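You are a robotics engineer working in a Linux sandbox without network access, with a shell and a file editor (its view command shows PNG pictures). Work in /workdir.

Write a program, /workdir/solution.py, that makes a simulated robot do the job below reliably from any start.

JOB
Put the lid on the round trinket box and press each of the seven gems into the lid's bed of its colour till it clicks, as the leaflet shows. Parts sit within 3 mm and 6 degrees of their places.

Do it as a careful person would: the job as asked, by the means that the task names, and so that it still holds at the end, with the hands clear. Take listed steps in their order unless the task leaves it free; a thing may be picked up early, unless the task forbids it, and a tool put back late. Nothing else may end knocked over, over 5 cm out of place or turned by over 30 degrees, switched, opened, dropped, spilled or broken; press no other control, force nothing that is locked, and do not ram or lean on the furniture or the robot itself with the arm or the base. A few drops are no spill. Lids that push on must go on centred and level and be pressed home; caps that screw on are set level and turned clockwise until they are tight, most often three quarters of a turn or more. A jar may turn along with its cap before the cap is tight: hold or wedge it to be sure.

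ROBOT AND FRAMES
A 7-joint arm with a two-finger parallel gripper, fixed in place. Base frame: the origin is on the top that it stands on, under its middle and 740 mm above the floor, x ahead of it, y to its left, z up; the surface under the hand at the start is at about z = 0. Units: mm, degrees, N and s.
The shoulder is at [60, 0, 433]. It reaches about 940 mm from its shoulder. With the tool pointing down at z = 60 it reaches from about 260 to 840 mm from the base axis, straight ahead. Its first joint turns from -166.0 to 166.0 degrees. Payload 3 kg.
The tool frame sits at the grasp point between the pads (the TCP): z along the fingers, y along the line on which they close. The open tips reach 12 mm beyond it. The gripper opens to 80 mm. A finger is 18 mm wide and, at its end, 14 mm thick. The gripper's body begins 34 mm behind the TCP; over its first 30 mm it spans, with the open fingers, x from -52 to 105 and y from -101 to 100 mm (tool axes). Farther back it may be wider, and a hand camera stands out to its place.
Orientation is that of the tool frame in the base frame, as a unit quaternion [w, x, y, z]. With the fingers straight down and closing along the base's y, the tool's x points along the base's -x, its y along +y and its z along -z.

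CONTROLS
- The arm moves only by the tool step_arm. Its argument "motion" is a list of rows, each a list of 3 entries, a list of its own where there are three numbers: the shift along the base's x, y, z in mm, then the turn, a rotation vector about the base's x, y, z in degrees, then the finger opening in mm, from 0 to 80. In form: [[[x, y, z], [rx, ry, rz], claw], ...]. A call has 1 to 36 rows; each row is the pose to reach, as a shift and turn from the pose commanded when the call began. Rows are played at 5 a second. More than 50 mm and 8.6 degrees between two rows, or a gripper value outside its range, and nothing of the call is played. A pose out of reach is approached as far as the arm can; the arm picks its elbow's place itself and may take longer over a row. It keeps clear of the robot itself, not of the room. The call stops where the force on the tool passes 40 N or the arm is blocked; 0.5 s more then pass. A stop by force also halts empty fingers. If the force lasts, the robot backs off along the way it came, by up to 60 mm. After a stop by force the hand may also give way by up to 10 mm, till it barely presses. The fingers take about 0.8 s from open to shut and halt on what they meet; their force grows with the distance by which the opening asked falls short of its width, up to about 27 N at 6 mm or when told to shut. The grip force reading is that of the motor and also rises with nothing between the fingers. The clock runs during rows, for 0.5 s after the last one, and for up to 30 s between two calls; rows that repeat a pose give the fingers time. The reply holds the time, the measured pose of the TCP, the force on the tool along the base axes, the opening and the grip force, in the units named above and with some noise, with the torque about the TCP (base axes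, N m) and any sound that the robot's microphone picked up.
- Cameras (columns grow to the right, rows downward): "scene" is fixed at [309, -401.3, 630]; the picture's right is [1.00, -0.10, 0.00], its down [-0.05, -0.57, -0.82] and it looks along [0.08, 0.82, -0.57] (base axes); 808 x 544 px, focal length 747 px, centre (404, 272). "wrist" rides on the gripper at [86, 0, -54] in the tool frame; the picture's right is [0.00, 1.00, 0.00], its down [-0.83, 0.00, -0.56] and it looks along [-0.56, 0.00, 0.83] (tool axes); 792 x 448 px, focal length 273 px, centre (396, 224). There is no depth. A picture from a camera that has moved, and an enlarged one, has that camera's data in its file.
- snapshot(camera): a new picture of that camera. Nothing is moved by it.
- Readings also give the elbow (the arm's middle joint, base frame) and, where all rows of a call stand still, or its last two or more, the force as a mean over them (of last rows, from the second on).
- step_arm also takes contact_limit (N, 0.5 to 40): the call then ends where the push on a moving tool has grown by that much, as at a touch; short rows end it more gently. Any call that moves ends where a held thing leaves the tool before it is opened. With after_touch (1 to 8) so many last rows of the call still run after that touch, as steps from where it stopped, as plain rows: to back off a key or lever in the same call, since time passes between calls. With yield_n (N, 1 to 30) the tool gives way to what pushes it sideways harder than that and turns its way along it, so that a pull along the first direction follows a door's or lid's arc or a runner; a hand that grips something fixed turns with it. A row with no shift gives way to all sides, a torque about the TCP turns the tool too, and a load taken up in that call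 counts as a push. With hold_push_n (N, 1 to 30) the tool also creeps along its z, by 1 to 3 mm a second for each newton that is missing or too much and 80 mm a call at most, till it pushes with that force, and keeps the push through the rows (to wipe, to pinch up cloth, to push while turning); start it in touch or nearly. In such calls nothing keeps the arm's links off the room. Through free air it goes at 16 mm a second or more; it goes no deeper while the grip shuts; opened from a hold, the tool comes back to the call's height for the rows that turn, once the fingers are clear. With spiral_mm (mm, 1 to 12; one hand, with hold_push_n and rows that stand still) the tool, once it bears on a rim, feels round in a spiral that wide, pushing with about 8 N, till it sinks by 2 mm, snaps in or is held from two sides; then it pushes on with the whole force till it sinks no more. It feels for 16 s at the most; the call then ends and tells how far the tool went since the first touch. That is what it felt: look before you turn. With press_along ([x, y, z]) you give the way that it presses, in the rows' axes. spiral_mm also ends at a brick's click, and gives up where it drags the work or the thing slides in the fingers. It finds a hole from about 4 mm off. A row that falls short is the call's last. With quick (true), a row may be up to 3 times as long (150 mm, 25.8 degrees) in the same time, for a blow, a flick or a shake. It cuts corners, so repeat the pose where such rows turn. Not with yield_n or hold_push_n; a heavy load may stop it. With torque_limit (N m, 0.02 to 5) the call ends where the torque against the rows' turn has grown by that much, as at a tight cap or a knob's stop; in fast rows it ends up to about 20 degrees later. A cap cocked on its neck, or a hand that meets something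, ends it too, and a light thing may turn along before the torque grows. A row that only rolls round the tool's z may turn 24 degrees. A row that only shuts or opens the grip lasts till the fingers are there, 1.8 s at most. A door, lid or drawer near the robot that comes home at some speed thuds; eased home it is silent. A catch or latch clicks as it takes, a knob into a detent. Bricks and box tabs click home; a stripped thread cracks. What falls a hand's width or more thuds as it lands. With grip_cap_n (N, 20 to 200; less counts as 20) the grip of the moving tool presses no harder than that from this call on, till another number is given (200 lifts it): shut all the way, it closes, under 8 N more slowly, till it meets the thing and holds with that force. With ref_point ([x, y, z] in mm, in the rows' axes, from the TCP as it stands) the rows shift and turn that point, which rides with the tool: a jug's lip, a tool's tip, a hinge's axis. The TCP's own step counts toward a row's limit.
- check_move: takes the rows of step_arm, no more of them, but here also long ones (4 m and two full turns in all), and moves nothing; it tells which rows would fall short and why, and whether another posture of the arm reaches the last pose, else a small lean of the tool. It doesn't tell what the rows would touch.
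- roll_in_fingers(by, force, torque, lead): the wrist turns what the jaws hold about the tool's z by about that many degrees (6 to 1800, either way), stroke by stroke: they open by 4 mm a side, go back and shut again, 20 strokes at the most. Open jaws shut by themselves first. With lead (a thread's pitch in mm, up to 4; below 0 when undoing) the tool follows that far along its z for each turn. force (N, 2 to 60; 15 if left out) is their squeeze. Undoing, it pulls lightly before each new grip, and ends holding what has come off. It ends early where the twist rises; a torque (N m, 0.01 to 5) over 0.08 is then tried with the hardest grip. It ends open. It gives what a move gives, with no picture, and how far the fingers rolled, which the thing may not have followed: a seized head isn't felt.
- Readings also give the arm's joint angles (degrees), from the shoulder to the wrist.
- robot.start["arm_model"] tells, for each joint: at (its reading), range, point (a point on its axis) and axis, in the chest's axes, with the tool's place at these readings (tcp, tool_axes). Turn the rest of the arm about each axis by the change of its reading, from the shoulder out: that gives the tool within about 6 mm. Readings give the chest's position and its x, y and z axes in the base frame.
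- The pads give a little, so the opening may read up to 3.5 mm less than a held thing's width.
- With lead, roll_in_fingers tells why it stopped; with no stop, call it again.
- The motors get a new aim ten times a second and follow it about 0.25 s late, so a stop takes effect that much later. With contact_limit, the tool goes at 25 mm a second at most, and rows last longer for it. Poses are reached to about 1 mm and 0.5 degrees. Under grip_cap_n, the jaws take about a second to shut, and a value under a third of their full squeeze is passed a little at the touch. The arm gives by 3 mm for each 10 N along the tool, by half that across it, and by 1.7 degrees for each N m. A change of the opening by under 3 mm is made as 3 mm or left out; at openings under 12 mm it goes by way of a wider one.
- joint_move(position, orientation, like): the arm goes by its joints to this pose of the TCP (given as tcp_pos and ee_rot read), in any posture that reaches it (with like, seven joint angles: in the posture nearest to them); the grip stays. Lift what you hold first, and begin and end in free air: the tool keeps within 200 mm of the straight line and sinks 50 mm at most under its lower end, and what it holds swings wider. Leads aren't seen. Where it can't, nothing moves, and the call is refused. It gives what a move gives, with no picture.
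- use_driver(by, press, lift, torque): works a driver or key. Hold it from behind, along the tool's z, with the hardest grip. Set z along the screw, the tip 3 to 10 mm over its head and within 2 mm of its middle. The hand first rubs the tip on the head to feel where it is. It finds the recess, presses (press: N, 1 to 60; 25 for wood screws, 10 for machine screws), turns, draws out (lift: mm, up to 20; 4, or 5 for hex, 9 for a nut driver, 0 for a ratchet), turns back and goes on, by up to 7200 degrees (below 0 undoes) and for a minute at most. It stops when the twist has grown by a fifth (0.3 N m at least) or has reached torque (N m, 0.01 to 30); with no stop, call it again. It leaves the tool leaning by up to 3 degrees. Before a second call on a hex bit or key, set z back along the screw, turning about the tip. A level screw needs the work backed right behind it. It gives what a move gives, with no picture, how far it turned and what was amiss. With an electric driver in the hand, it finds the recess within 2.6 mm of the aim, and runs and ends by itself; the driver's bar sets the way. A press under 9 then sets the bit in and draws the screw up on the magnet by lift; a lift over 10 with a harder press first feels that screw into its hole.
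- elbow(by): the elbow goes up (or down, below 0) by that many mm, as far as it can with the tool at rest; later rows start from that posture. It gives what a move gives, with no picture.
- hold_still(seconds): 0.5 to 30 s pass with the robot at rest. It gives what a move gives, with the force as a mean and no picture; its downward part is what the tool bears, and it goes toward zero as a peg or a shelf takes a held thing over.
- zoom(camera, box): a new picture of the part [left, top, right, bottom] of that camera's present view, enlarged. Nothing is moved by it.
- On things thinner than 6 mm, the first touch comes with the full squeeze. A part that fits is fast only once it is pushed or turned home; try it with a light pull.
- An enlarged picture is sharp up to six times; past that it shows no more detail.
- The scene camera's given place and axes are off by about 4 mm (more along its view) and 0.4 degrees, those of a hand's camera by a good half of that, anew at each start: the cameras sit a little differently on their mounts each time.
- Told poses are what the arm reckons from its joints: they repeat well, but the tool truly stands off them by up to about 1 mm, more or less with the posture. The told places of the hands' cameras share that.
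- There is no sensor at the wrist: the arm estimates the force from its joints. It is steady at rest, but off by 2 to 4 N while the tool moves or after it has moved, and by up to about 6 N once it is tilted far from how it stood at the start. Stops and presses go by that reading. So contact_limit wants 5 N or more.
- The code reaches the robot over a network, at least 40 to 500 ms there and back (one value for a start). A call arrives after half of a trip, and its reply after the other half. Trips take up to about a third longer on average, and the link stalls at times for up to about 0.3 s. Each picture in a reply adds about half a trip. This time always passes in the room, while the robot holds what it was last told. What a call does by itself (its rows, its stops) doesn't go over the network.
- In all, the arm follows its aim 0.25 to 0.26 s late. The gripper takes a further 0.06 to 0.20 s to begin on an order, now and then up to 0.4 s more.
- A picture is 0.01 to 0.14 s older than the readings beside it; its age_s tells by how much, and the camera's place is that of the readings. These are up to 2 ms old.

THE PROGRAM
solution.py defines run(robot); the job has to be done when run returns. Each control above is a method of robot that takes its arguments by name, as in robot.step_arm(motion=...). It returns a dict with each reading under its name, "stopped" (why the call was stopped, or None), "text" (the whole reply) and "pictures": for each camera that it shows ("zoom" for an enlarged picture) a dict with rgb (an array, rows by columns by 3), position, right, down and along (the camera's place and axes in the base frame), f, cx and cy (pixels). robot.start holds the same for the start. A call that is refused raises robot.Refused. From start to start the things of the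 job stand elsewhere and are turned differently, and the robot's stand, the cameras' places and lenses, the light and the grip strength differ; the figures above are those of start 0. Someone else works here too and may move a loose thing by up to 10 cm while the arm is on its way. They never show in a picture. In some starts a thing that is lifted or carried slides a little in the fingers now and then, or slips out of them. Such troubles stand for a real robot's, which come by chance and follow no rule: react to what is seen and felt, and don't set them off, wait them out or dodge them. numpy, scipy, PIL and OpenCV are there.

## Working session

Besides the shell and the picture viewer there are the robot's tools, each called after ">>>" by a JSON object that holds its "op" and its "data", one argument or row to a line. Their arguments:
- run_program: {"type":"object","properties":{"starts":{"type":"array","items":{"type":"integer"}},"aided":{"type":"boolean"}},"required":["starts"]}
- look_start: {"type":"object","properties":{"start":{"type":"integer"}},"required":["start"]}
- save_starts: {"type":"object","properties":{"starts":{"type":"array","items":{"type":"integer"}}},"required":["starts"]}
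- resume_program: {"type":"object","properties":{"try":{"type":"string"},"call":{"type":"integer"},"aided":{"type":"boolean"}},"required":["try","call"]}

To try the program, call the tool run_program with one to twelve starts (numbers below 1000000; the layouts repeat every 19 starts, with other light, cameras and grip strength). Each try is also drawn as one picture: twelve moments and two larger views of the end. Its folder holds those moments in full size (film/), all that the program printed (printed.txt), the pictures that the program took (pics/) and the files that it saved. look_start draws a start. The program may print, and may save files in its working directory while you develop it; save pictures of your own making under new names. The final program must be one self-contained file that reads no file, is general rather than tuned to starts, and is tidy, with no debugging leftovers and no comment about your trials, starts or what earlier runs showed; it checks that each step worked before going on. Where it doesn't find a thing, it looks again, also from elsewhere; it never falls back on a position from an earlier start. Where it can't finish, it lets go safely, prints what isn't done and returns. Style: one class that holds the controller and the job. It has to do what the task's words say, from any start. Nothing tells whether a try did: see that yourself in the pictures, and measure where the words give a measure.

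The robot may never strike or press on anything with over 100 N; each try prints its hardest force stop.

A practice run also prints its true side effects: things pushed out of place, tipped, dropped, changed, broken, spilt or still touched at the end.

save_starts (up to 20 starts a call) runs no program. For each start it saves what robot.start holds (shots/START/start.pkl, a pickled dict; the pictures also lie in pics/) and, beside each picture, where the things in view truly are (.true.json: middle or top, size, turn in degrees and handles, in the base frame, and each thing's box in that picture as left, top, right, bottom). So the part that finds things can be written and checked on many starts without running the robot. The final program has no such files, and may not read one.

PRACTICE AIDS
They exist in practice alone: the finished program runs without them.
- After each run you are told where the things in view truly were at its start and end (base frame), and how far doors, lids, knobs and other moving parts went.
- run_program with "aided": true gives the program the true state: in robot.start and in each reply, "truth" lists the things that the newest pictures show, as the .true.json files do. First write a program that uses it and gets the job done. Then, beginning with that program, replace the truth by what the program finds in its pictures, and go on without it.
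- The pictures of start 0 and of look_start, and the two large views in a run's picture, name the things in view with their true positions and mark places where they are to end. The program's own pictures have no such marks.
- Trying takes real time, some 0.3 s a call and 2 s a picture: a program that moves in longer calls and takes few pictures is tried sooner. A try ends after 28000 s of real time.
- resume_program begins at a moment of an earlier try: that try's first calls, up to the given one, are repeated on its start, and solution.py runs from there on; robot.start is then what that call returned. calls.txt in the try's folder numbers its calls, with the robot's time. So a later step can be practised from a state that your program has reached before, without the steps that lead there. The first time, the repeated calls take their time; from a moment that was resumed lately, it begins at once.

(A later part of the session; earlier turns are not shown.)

View /workdir/view/m0.png

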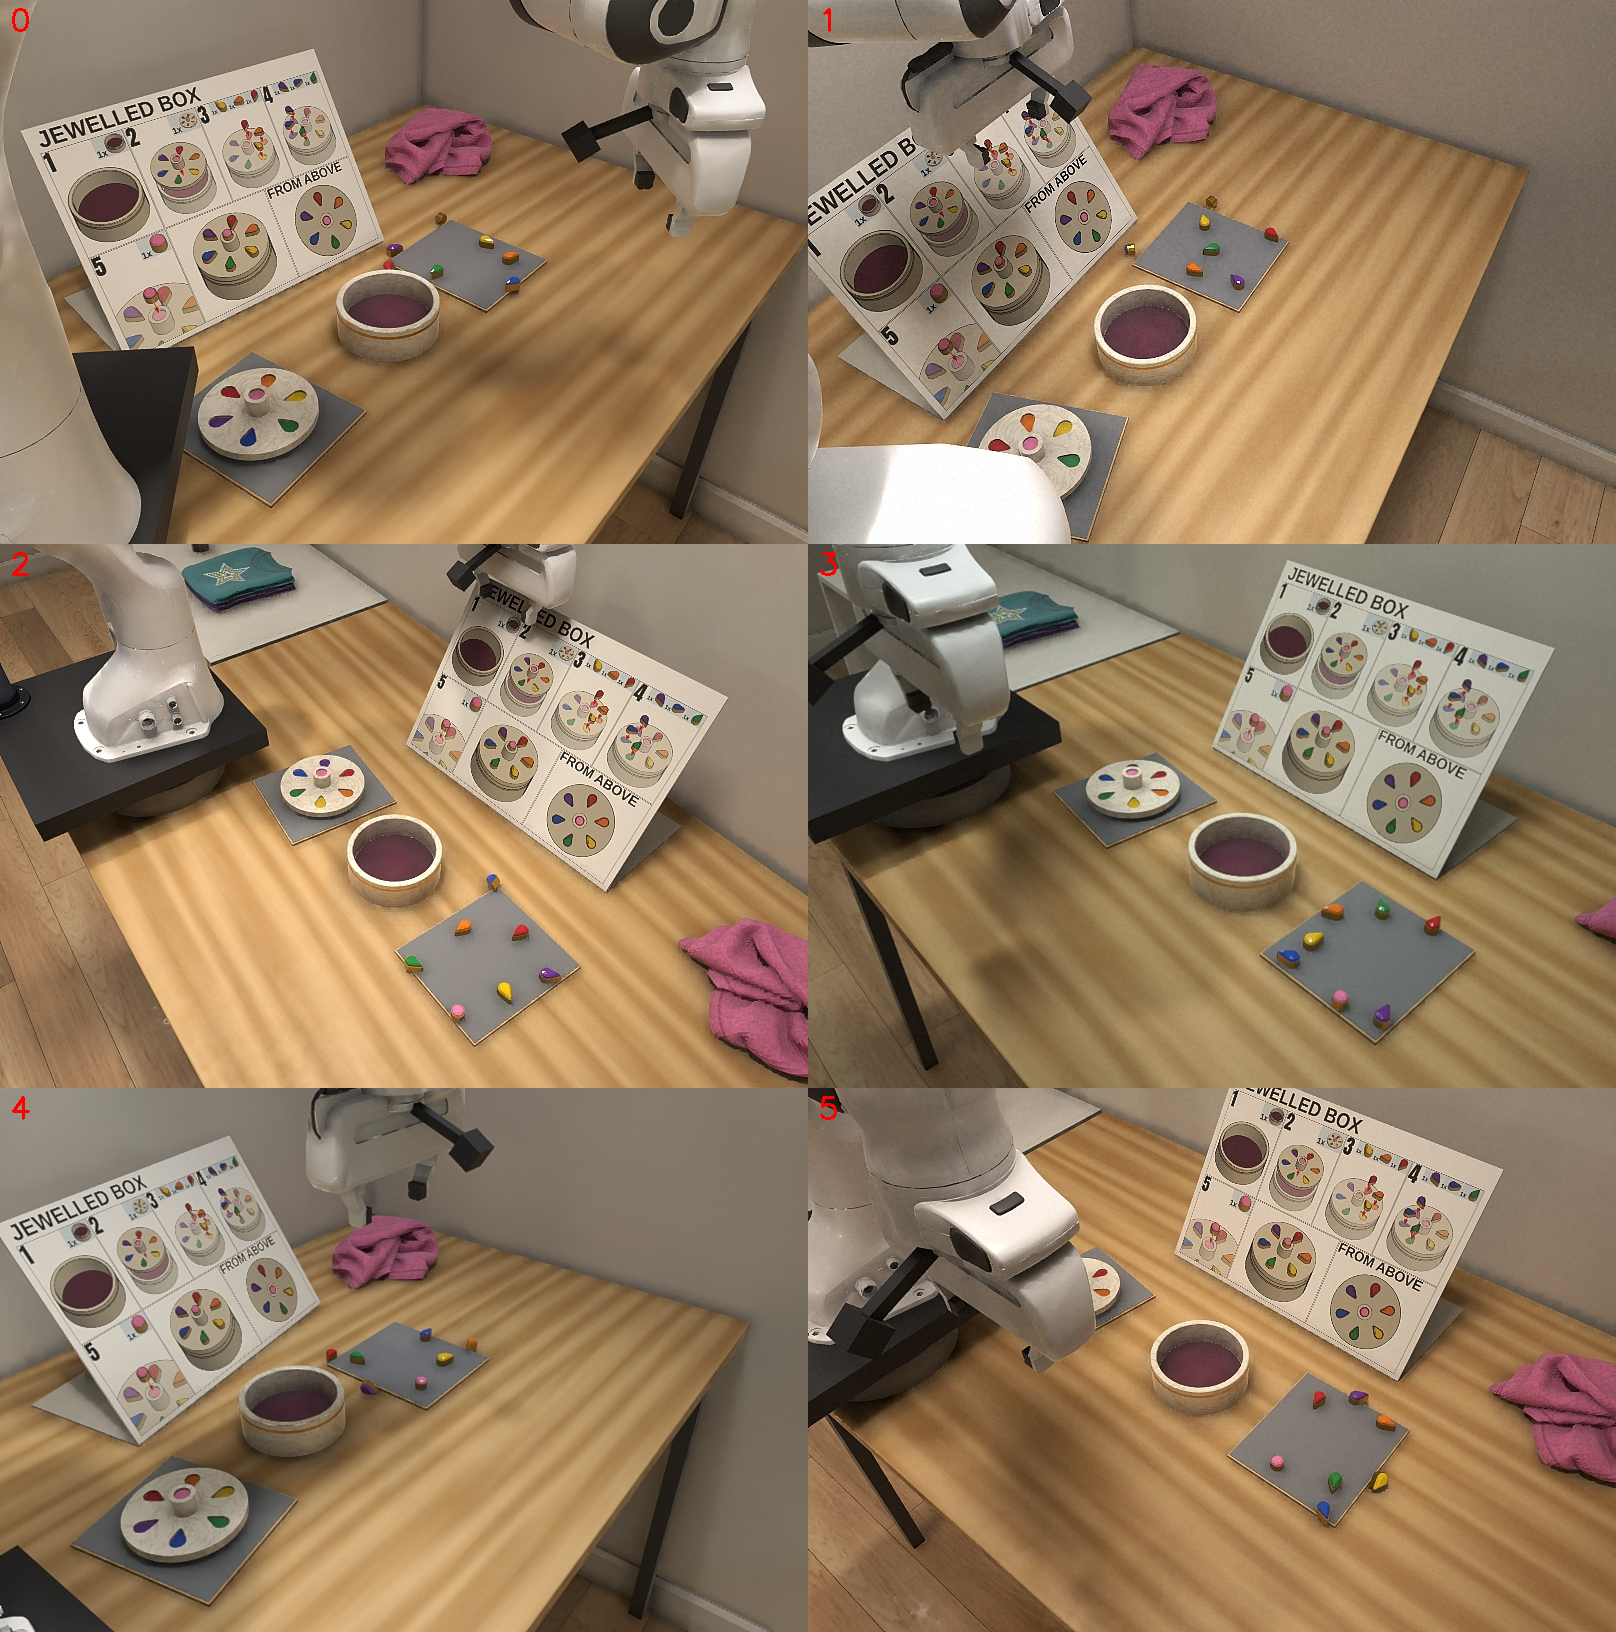

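View /workdir/view/m1.png

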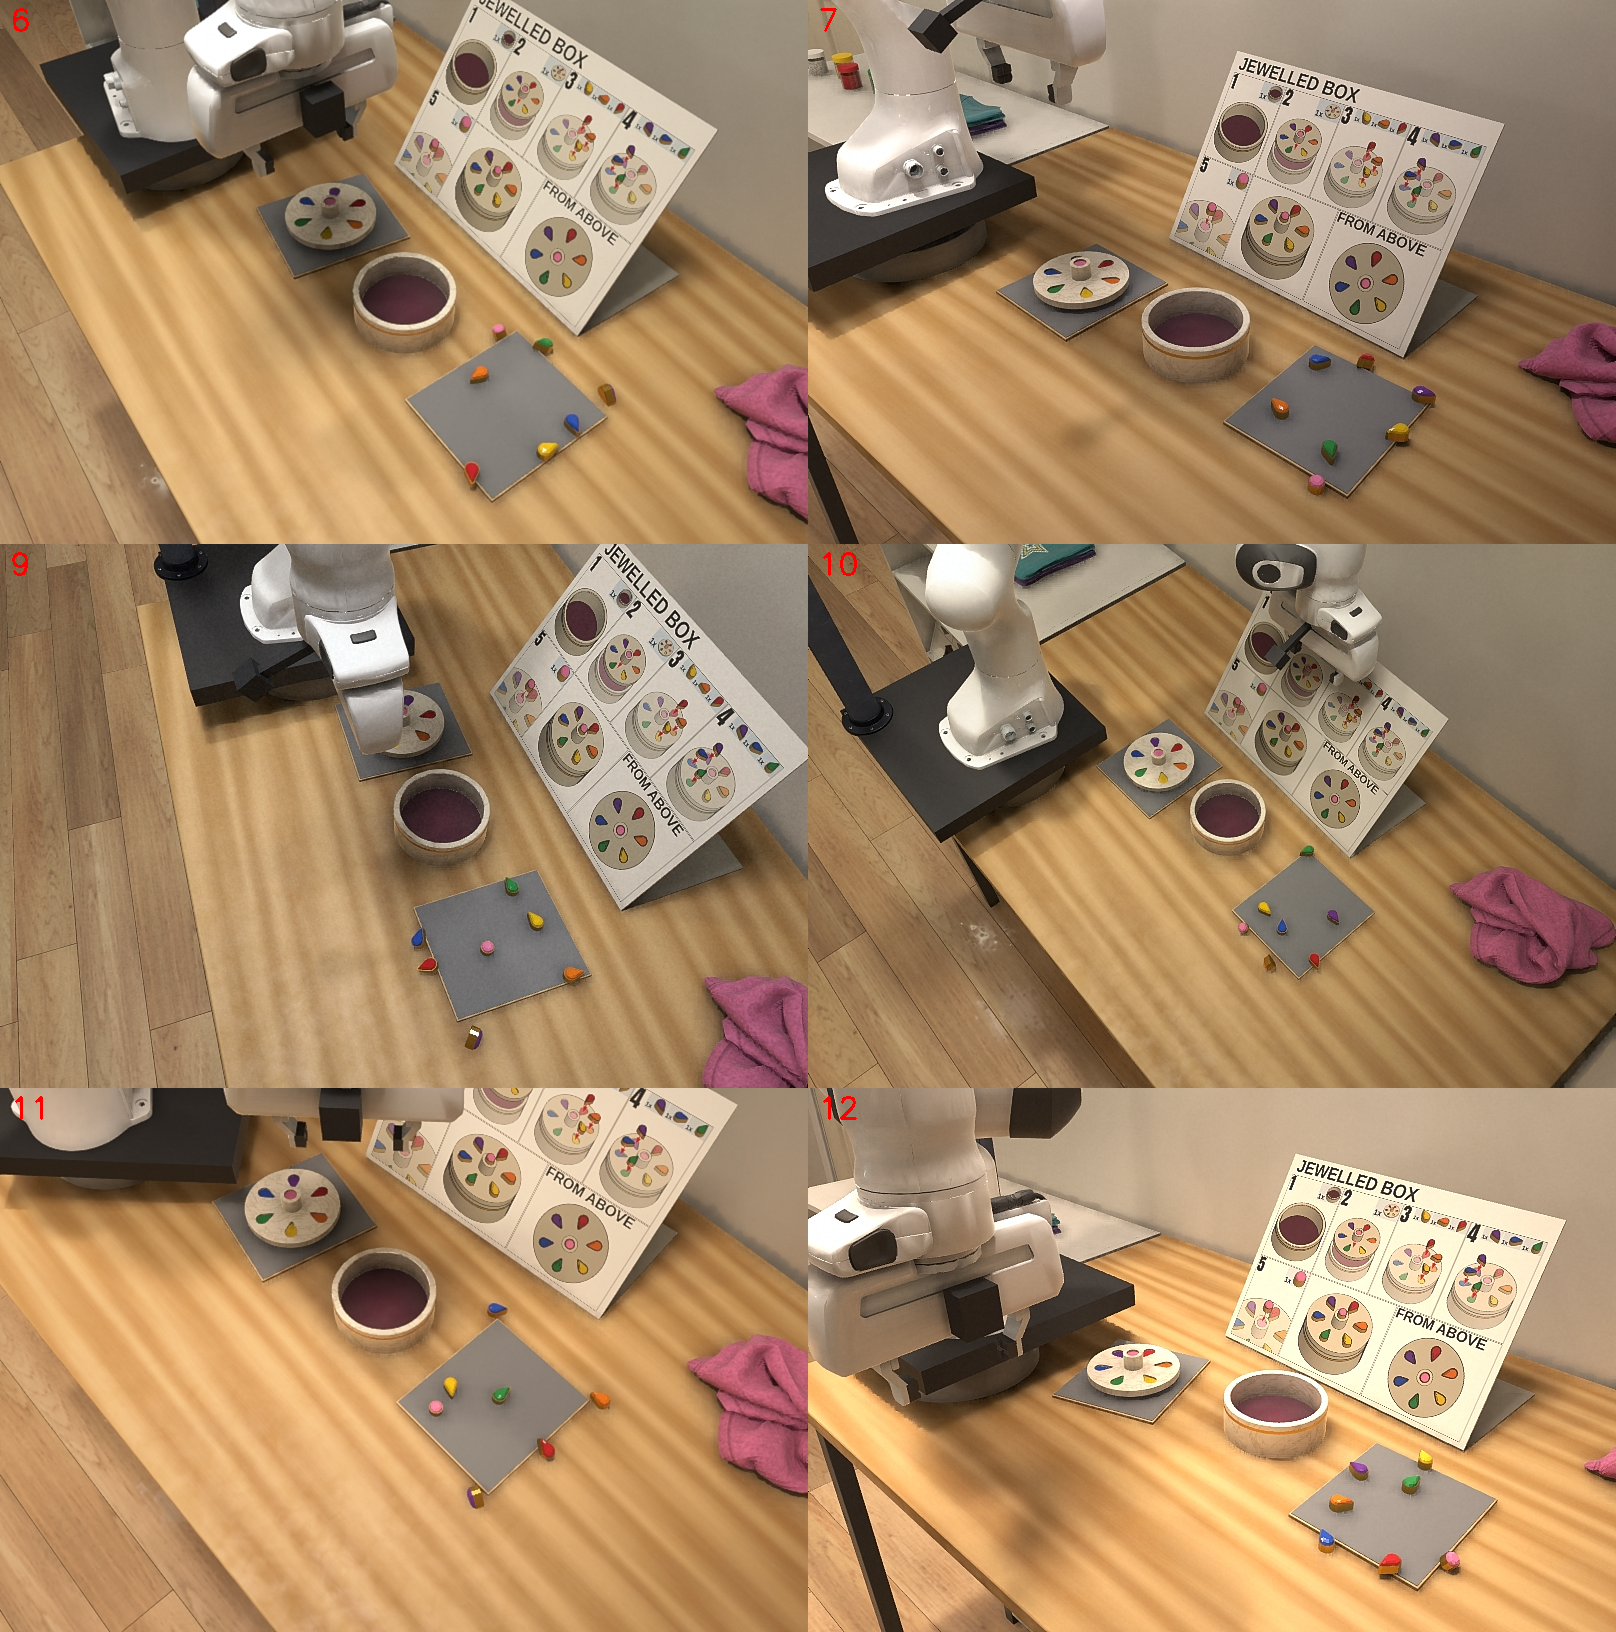

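View /workdir/view/m2.png

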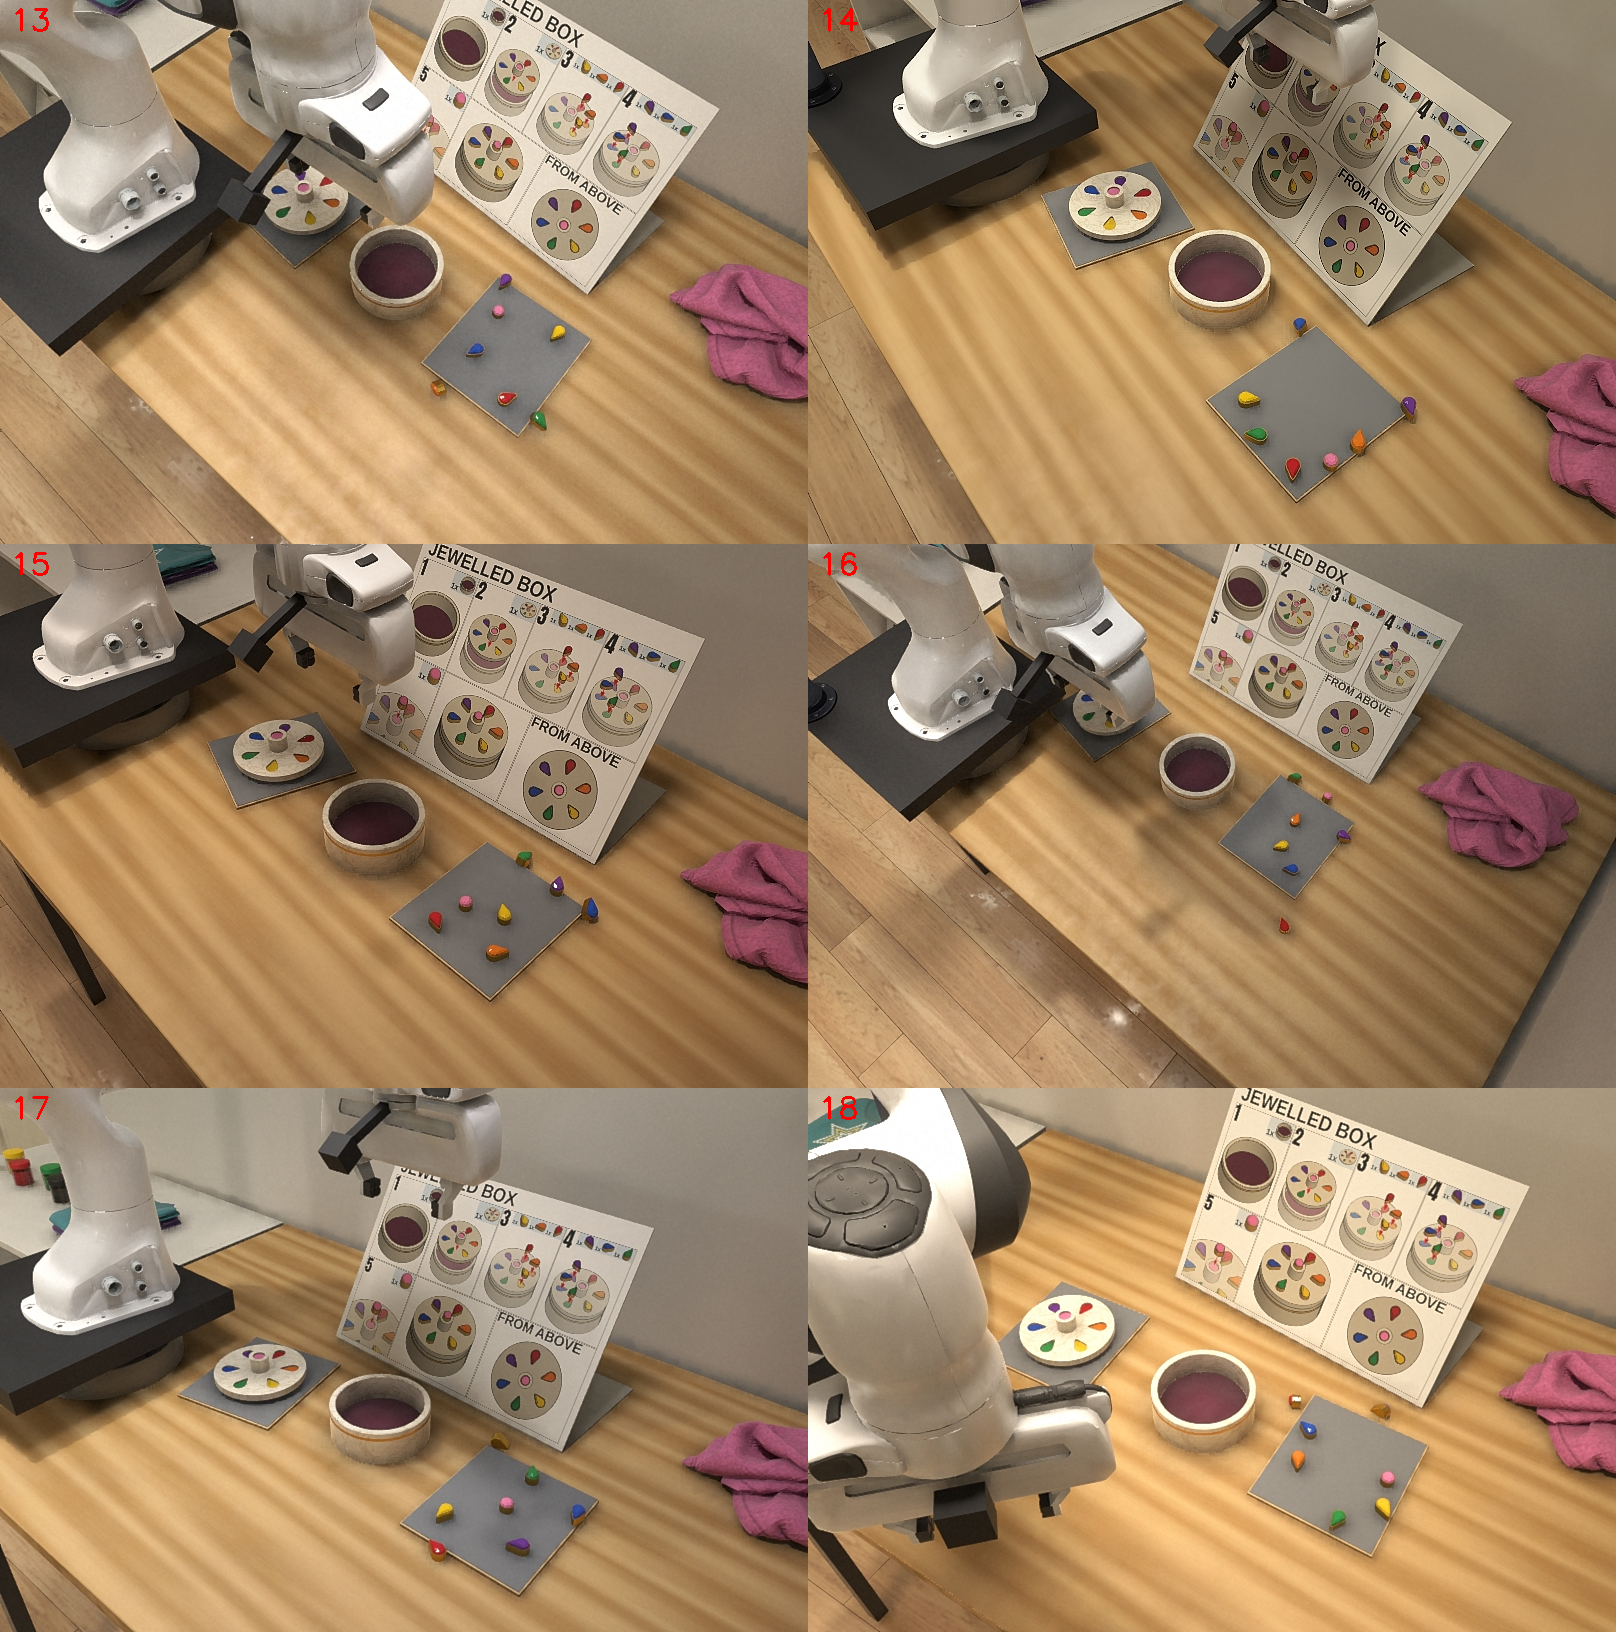

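>>> {"op": "look_start", "data": {
  "start": 3
}}

```text
time_s: 0.0
tcp_pos: [-102.4, -376.1, 305.2]
ee_rot: [0.0, 0.0, 1.0, 0.0]
force: [0.0, 0.0, 0.0]
ft_torque: [0.0, 0.0, 0.0]
grip_width: 79.9
grasp_force: 0.1
joint angles: [-113.1, -11.7, -0.3, 152.8, -0.1, 38.9, -113.3]
elbow: [53.0, -15.0, 758.9]
chest position: [0.0, 0.1, 432.9]
chest axes: [[1.0, 0.0004, 0.0], [-0.0004, 1.0, 0.0], [0.0, 0.0, 1.0]]
pictures: runs/002_start3/pics/000_scene.png, runs/002_start3/pics/000_wrist.png
```

View /workdir/runs/002_start3/pics/000_scene.png

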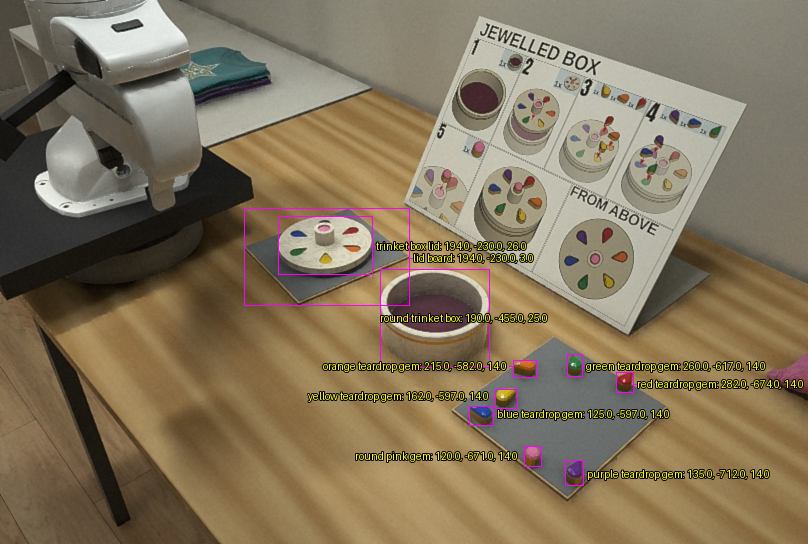

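```bash
cd /workdir; mkdir -p dev; cat > solution.py <<'E'
import numpy as np, pickle, time
from scipy.spatial.transform import Rotation as Rot

def quat2R(q): return Rot.from_quat([q[1],q[2],q[3],q[0]]).as_matrix()
def down(yaw):
    c,s=np.cos(np.radians(yaw)),np.sin(np.radians(yaw))
    return np.array([[c,s,0],[s,-c,0],[0,0,-1.]]).T
class X:
    def __init__(s,r):
        s.r=r; s.last=r.start; s.p=np.array(r.start['tcp_pos']); s.R=quat2R(r.start['ee_rot']); s.g=80
    def go(s,p,R,**k):
        d=np.array(p)-s.p; rv=np.degrees(Rot.from_matrix(R@s.R.T).as_rotvec())
        n=int(max(1,np.ceil(np.linalg.norm(d)/40),np.ceil(np.linalg.norm(rv)/8)))
        rows=[[(d*i/n).tolist(),(rv*i/n).tolist(),s.g] for i in range(1,n+1)]
        rows+=rows[-1:]*2
        t=time.time()
        s.last=s.r.step_arm(motion=rows,**k); s.p=np.array(p,float); s.R=R
        print('go',np.round(p,1),'real',round(time.time()-t,2),list(s.last['pictures']),'\n',s.last['text'])
    def zoom(s,cam,pic,P,half):
        d=np.array(P)-pic['position']; z=d@pic['along']
        u=pic['cx']+pic['f']*(d@pic['right'])/z; v=pic['cy']+pic['f']*(d@pic['down'])/z
        h=half*pic['f']/z
        t=time.time()
        o=s.r.zoom(camera=cam,box=[int(u-h),int(v-h),int(u+h),int(v+h)])
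        z=o['pictures']['zoom']
        print('zoom real',round(time.time()-t,2),[int(u-h),int(v-h),int(u+h),int(v+h)],{k:(v if k!='rgb' else v.shape) for k,v in z.items()},list(o))
        print(o['text'])
def run(robot):
    x=X(robot)
    print(list(robot.start)); print(robot.start['truth'])
    T={t['name']:t for t in robot.start['truth']} if isinstance(robot.start['truth'],list) else None
    sc=robot.start['pictures']['scene']
    o=robot.zoom(camera='scene',box=[400,10,750,180]); print(o['text'])
    o=robot.zoom(camera='scene',box=[400,120,750,340])
    x.zoom('scene',sc,T['trinket box lid']['centre'],75)
    x.zoom('scene',sc,T['round trinket box']['centre'],75)
    x.zoom('scene',sc,T['yellow teardrop gem']['centre'],75)
    R=x.R
    lid=np.array(T['trinket box lid']['centre']); box=np.array(T['round trinket box']['centre'])
    x.go([box[0],box[1],200],R)
    o=robot.snapshot(camera='wrist'); print(o['text'])
    x.zoom('wrist',o['pictures']['wrist'],box,80)
    x.go([lid[0],lid[1]-30,150],R)
    o=robot.snapshot(camera='wrist')
    x.zoom('wrist',o['pictures']['wrist'],lid,75)
    x.zoom('wrist',o['pictures']['wrist'],lid+[30,0,0],35)
    x.go([box[0],box[1],150],R)
    for n in ['yellow teardrop gem','round pink gem','green teardrop gem']:
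        g=np.array(T[n]['centre'])
        x.go([g[0],g[1],80],R)
        o=robot.snapshot(camera='wrist')
        x.zoom('wrist',o['pictures']['wrist'],g,22)
    print(x.last['truth'])
E
```

```text
(no output)
```

>>> {"op": "run_program", "data": {
  "starts": [3],
  "aided": true
}}

```text
start 3: the program ran to its end; ended at 14 s after 22 calls; force stops 0; side effects: none; picture: runs/003_start3/film.png
truly, at the start (base frame, mm): round trinket box middle [190.0, -455.0, 25.0], turned -90.0 degrees; trinket box lid middle [194.0, -230.0, 26.0], turned -96.0 degrees; red teardrop gem middle [282.0, -674.0, 14.0], turned 96.0 degrees; orange teardrop gem middle [215.0, -582.0, 14.0], turned -72.0 degrees; yellow teardrop gem middle [162.0, -597.0, 14.0], turned -165.0 degrees; green teardrop gem middle [260.0, -617.0, 14.0], turned -44.0 degrees; blue teardrop gem middle [125.0, -597.0, 14.0], turned 83.0 degrees; purple teardrop gem middle [135.0, -712.0, 14.0], turned 44.0 degrees; round pink gem middle [120.0, -671.0, 14.0], turned 170.0 degrees; lid board middle [194.0, -230.0, 3.0], turned -96.0 degrees
truly, at the end (base frame, mm): round trinket box middle [190.0, -455.0, 25.0], turned -90.0 degrees; trinket box lid middle [194.0, -230.0, 26.0], turned -96.0 degrees; red teardrop gem middle [282.0, -674.0, 14.0], turned 96.0 degrees; orange teardrop gem middle [215.0, -582.0, 14.0], turned -72.0 degrees; yellow teardrop gem middle [162.0, -597.0, 14.0], turned -165.0 degrees; green teardrop gem middle [260.0, -617.0, 14.0], turned -44.0 degrees; blue teardrop gem middle [125.0, -597.0, 14.0], turned 83.0 degrees; purple teardrop gem middle [135.0, -712.0, 14.0], turned 44.0 degrees; round pink gem middle [120.0, -671.0, 14.0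], turned 170.0 degrees; gem board middle [200.0, -645.0, 3.0], turned -90.0 degrees; jewelled box leaflet middle [459.0, -418.0, 133.0], turned -91.0 degrees; pink t-shirt middle [463.0, -911.0, 26.0], its own corners (two of the hem, then the upper outer ends) [[480.0, -918.0, 1.0], [446.0, -860.0, 1.0], [424.0, -824.0, 5.0], [529.0, -984.0, 1.0]], the middle of its top edge [462.0, -796.0, 1.0], 24% lying open; lid board middle [194.0, -230.0, 3.0], turned -96.0 degrees
]]
zoom real 0.33 [355, 189, 436, 271] {'position': array([ 174.5, -617.1,  133.5]), 'right': array([-6.e-04,  1.e+00,  5.e-04]), 'down': array([8.270e-01, 3.000e-04, 5.621e-01]), 'along': array([ 5.621e-01,  8.000e-04, -8.270e-01]), 'f': 1493.2, 'cx': 398.7, 'cy': 191.2, 'age_s': 0.052, 'rgb': (448, 792, 3)} ['stopped', 'text', '5.46 times; it has an f, cx and cy of its own', 'truth', 'pictures']
5.46 times; it has an f, cx and cy of its own
[{'name': 'round trinket box', 'centre': [190.0, -455.0, 25.0], 'size': [132.0, 132.0, 50.0], 'yaw': -90.0, 'tilt': 0, 'foot_top_z': [0.0, 50.0]}, {'name': 'trinket box lid', 'centre': [194.0, -230.0, 26.0], 'size': [132.0, 130.0, 39.0], 'yaw': -96.0, 'tilt': 0, 'foot_top_z': [6.0, 45.0]}, {'name': 'red teardrop gem', 'centre': [282.0, -674.0, 14.0], 'size': [17.0, 27.0, 16.0], 'yaw': 96.0, 'tilt': 0, 'foot_top_z': [6.0, 22.0]}, {'name': 'orange teardrop gem', 'centre': [215.0, -582.0, 14.0], 'size': [24.0, 18.0, 16.0], 'yaw': -72.0, 'tilt': 0, 'foot_top_z': [6.0, 22.0]}, {'name': 'yellow teardrop gem', 'centre': [162.0, -597.0, 14.0], 'size': [24.0, 18.0, 16.0], 'yaw': -165.0, 'tilt': 0, 'foot_top_z': [6.0, 22.0]}, {'name': 'green teardrop gem', 'centre': [260.0, -617.0, 14.0], 'size': [17.0, 27.0, 16.0], 'yaw': -44.0, 'tilt': 0, 'foot_top_z': [6.0, 22.0]}, {'name':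 'blue teardrop gem', 'centre': [125.0, -597.0, 14.0], 'size': [24.0, 18.0, 16.0], 'yaw': 83.0, 'tilt': 0, 'foot_top_z': [6.0, 22.0]}, {'name': 'purple teardrop gem', 'centre': [135.0, -712.0, 14.0], 'size': [24.0, 18.0, 16.0], 'yaw': 44.0, 'tilt': 0, 'foot_top_z': [6.0, 22.0]}, {'name': 'round pink gem', 'centre': [120.0, -671.0, 14.0], 'size': [17.0, 17.0, 16.0], 'yaw': 170.0, 'tilt': 0, 'foot_top_z': [6.0, 22.0]}, {'name': 'gem board', 'centre': [200.0, -645.0, 3.0], 'size': [160.0, 180.0, 6.0], 'yaw': -90.0, 'tilt': 0, 'foot_top_z': [0.0, 6.0]}, {'name': 'jewelled box leaflet', 'centre': [459.0, -418.0, 133.0], 'size': [420.0, 193.0, 265.0], 'yaw': -91.0, 'tilt': 0, 'foot_top_z': [0.0, 265.0]}, {'name': 'pink t-shirt', 'centre': [463.0, -911.0, 26.0], 'corners': [[351.0, -876.0, 5.0], [400.0, -990.0, 31.0], [562.0, -1002.0, 7.0], [496.0, -801.0, 8.0]], 'top_z': 73.0, 'own_corners': [[480.0, -918.0, 1.0], [446.0, -860.0, 1.0], [424.0, -824.0, 5.0], [529.0, -984.0, 1.0]], 'lies_open': 0.24, 'neck': [462.0, -796.0, 1.0]}, {'name': 'lid board', 'centre': [194.0, -230.0, 3.0], 'size': [160.0, 180.0, 6.0], 'yaw': -96.0, 'tilt': 0, 'foot_top_z': [0.0, 6.0]}]
```

```bash
cd /workdir; ls runs/003_start3 runs/003_start3/pics; cut -c1-330 runs/003_start3/printed.txt | head -70; cat runs/003_start3/calls.txt | cut -c1-200
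```

```text
runs/003_start3:
calls.txt
film
film.png
pics
printed.txt
solution.py

runs/003_start3/pics:
000_scene.json
000_scene.png
000_wrist.json
000_wrist.png
001_zoom.json
001_zoom.png
002_zoom.json
002_zoom.png
003_zoom.json
003_zoom.png
004_zoom.json
004_zoom.png
005_zoom.json
005_zoom.png
007_wrist.json
007_wrist.png
008_zoom.json
008_zoom.png
011_wrist.json
011_wrist.png
012_zoom.json
012_zoom.png
013_zoom.json
013_zoom.png
016_wrist.json
016_wrist.png
017_zoom.json
017_zoom.png
020_wrist.json
020_wrist.png
021_zoom.json
021_zoom.png
023_wrist.json
023_wrist.png
024_zoom.json
024_zoom.png
['stopped', 'text', 'time_s', 'tcp_pos', 'ee_rot', 'force', 'ft_torque', 'grip_width', 'grasp_force', 'joint angles', 'elbow', 'chest position', 'chest axes', 'truth', 'pictures', 'arm_model']
[{'name': 'round trinket box', 'centre': [190.0, -455.0, 25.0], 'size': [132.0, 132.0, 50.0], 'yaw': -90.0, 'tilt': 0, 'foot_top_z': [0.0, 50.0]}, {'name': 'trinket box lid', 'centre': [194.0, -230.0, 26.0], 'size': [132.0, 130.0, 39.0], 'yaw': -96.0, 'tilt': 0, 'foot_top_z': [6.0, 45.0]}, {'name': 'red teardrop gem', 'centre': 
2.31 times; it has an f, cx and cy of its own
zoom real 0.43 [270, 193, 375, 298] {'position': array([-308.2, -952.8,  622.7]), 'right': array([ 0.7394, -0.6732,  0.    ]), 'down': array([-0.3994, -0.4387, -0.805 ]), 'along': array([ 0.5419,  0.5953, -0.5933]), 'f': 3840.3, 'cx': 826.2, 'cy': 409.3, 'age_s': 0.038, 'rgb': (544, 808, 3)} ['stopped', 'text', '5.18 times; it h
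5.18 times; it has an f, cx and cy of its own
zoom real 0.42 [370, 262, 491, 383] {'position': array([-308.2, -952.8,  622.7]), 'right': array([ 0.7394, -0.6732,  0.    ]), 'down': array([-0.3994, -0.4387, -0.805 ]), 'along': array([ 0.5419,  0.5953, -0.5933]), 'f': 3332.5, 'cx': 284.9, 'cy': 45.0, 'age_s': 0.048, 'rgb': (544, 808, 3)} ['stopped', 'text', '4.50 times; it ha
4.50 times; it has an f, cx and cy of its own
zoom real 0.4 [433, 335, 567, 469] {'position': array([-308.2, -952.8,  622.7]), 'right': array([ 0.7394, -0.6732,  0.    ]), 'down': array([-0.3994, -0.4387, -0.805 ]), 'along': array([ 0.5419,  0.5953, -0.5933]), 'f': 3009.2, 'cx': 14.3, 'cy': -255.8, 'age_s': 0.034, 'rgb': (544, 808, 3)} ['stopped', 'text', '4.06 times; it ha
4.06 times; it has an f, cx and cy of its own
go [ 190. -455.  200.] real 0.92 [] 
 time_s: 3.3
tcp_pos: [190.2, -455.1, 200.0]
ee_rot: [0.0, 0.0, 1.0, 0.0]
force: [0.1, -1.6, -1.3]
mean force: [0.64, -1.29, -0.84]
ft_torque: [0.07, -0.01, 0.05]
grip_width: 79.9
grasp_force: 0.0
joint angles: [-92.2, 13.6, 16.8, 142.4, -9.4, 24.8, -67.3]
elbow: [78.0, -151.9, 720.9]
joints allow a turn about the tool's z of: [200.0, -180.0]
chest position: [0.0, 0.1, 432.9]
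chest axes: [[1.0, 0.0, 0.0], [0.0, 1.0, 0.0], [0.0, 0.0, 1.0]]
taken
zoom real 0.38 [303, 64, 488, 249] {'position': array([ 104.9, -455.1,  253.5]), 'right': array([-9.e-04,  1.e+00,  2.e-04]), 'down': array([8.270e-01, 7.000e-04, 5.622e-01]), 'along': array([ 5.622e-01,  6.000e-04, -8.270e-01]), 'f': 661.8, 'cx': 397.2, 'cy': 387.5, 'age_s': 0.029, 'rgb': (448, 792, 3)} ['stopped', 'text', '2.4
2.42 times; it has an f, cx and cy of its own
go [ 194. -260.  150.] real 0.73 [] 
 time_s: 5.7
tcp_pos: [193.5, -259.8, 150.3]
ee_rot: [0.0, -0.001, 1.0, 0.0]
force: [1.6, -2.2, -0.4]
mean force: [1.45, -1.73, -0.36]
ft_torque: [0.15, 0.17, -0.04]
grip_width: 79.9
grasp_force: 0.0
joint angles: [-75.7, 6.1, 6.3, 172.4, -22.0, 1.8, -47.5]
elbow: [97.1, -109.0, 739.1]
joints allow a turn about the tool's z of: [230.0, -190.0]
chest position: [0.0, 0.1, 432.9]
chest axes: [[1.0, 0.0, 0.0], [0.0, 1.0, 0.0], [0.0, 0.0, 1.0]]
zoom real 0.39 [332, 78, 542, 288] {'position': array([ 108.3, -259.8,  203.5]), 'right': array([-1.4e-03,  1.0e+00,  4.0e-04]), 'down': array([8.269e-01, 8.000e-04, 5.624e-01]), 'along': array([ 0.5624,  0.0011, -0.8269]), 'f': 583.1, 'cx': 308.5, 'cy': 311.5, 'age_s': 0.052, 'rgb': (448, 792, 3)} ['stopped', 'text', '2.13 time
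2.13 times; it has an f, cx and cy of its own
zoom real 0.37 [389, 173, 479, 263] {'position': array([ 108.3, -259.8,  203.5]), 'right': array([-1.3e-03,  1.0e+00,  5.0e-04]), 'down': array([8.269e-01, 7.000e-04, 5.624e-01]), 'along': array([ 0.5624,  0.0011, -0.8269]), 'f': 1360.5, 'cx': 206.8, 'cy': 253.9, 'age_s': 0.028, 'rgb': (448, 792, 3)} ['stopped', 'text', '4.98 ti
4.98 times; it has an f, cx and cy of its own
go [ 190. -455.  150.] real 0.66 [] 
 time_s: 8.0
tcp_pos: [189.8, -455.1, 150.2]
ee_rot: [0.0, 0.0, 1.0, 0.0]
force: [0.4, 0.2, 0.1]
mean force: [0.29, -0.17, -0.28]
ft_torque: [0.04, 0.05, 0.0]
grip_width: 79.9
grasp_force: 0.0
joint angles: [-90.1, 21.9, 13.4, 140.9, -15.9, 18.5, -62.6]
elbow: [78.9, -192.0, 695.9]
joints allow a turn about the tool's z of: [240.0, -180.0]
chest position: [0.0, 0.1, 432.9]
chest axes: [[1.0, 0.0, 0.0], [0.0, 1.0, 0.0], [0.0, 0.0, 1.0]]
go [ 162. -597.   80.] real 0.64 [] 
 time_s: 10.0
tcp_pos: [161.8, -596.3, 79.7]
ee_rot: [0.0, 0.0, 1.0, 0.0]
force: [1.1, 0.6, -0.4]
mean force: [1.0, -0.3, -0.67]
ft_torque: [-0.13, 0.09, -0.09]
grip_width: 79.9
grasp_force: 0.0
joint angles: [-91.0, 45.3, 9.8, 110.1, -16.0, 25.9, -69.6]
elbow: [69.0, -282.0, 597.9]
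joints allow a turn about the tool's z of: [230.0, -160.0]
1 0.1 s zoom
2 0.2 s zoom
3 0.3 s zoom
4 0.4 s zoom
5 0.5 s zoom
6 3.3 s step_arm
7 3.4 s snapshot
8 3.5 s zoom
9 5.7 s step_arm
10 5.8 s snapshot
11 5.9 s zoom
12 6.0 s zoom
13 8.0 s step_arm
14 10.0 s step_arm
15 10.1 s snapshot
16 10.2 s zoom
17 11.8 s step_arm
18 11.9 s snapshot
19 12.0 s zoom
20 13.8 s step_arm
21 13.9 s snapshot
22 14.0 s zoom
```

```bash
cd /workdir; cat > dev/mont.py <<'E'
import cv2,numpy as np,sys
out=sys.argv[1]; cols=int(sys.argv[2]); W=int(sys.argv[3]); fs=sys.argv[4:]
ims=[]
for f in fs:
    im=cv2.imread(f); h=int(im.shape[0]*W/im.shape[1]); im=cv2.resize(im,(W,h),interpolation=cv2.INTER_AREA)
    cv2.putText(im,f.split('/')[-1][:-4],(5,16),0,.5,(0,255,0),1); ims.append(im)
H=max(i.shape[0] for i in ims)
ims=[np.pad(i,((0,H-i.shape[0]),(0,0),(0,0))) for i in ims]
while len(ims)%cols: ims.append(ims[0]*0)
cv2.imwrite(out,np.vstack([np.hstack(ims[i:i+cols]) for i in range(0,len(ims),cols)]))
E
P=runs/003_start3/pics; python3 dev/mont.py view/a.png 2 808 $P/001_zoom.png $P/002_zoom.png $P/003_zoom.png $P/004_zoom.png; python3 dev/mont.py view/b.png 2 792 $P/008_zoom.png $P/012_zoom.png $P/013_zoom.png $P/017_zoom.png $P/021_zoom.png $P/024_zoom.png
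```

```text
(no output)
```

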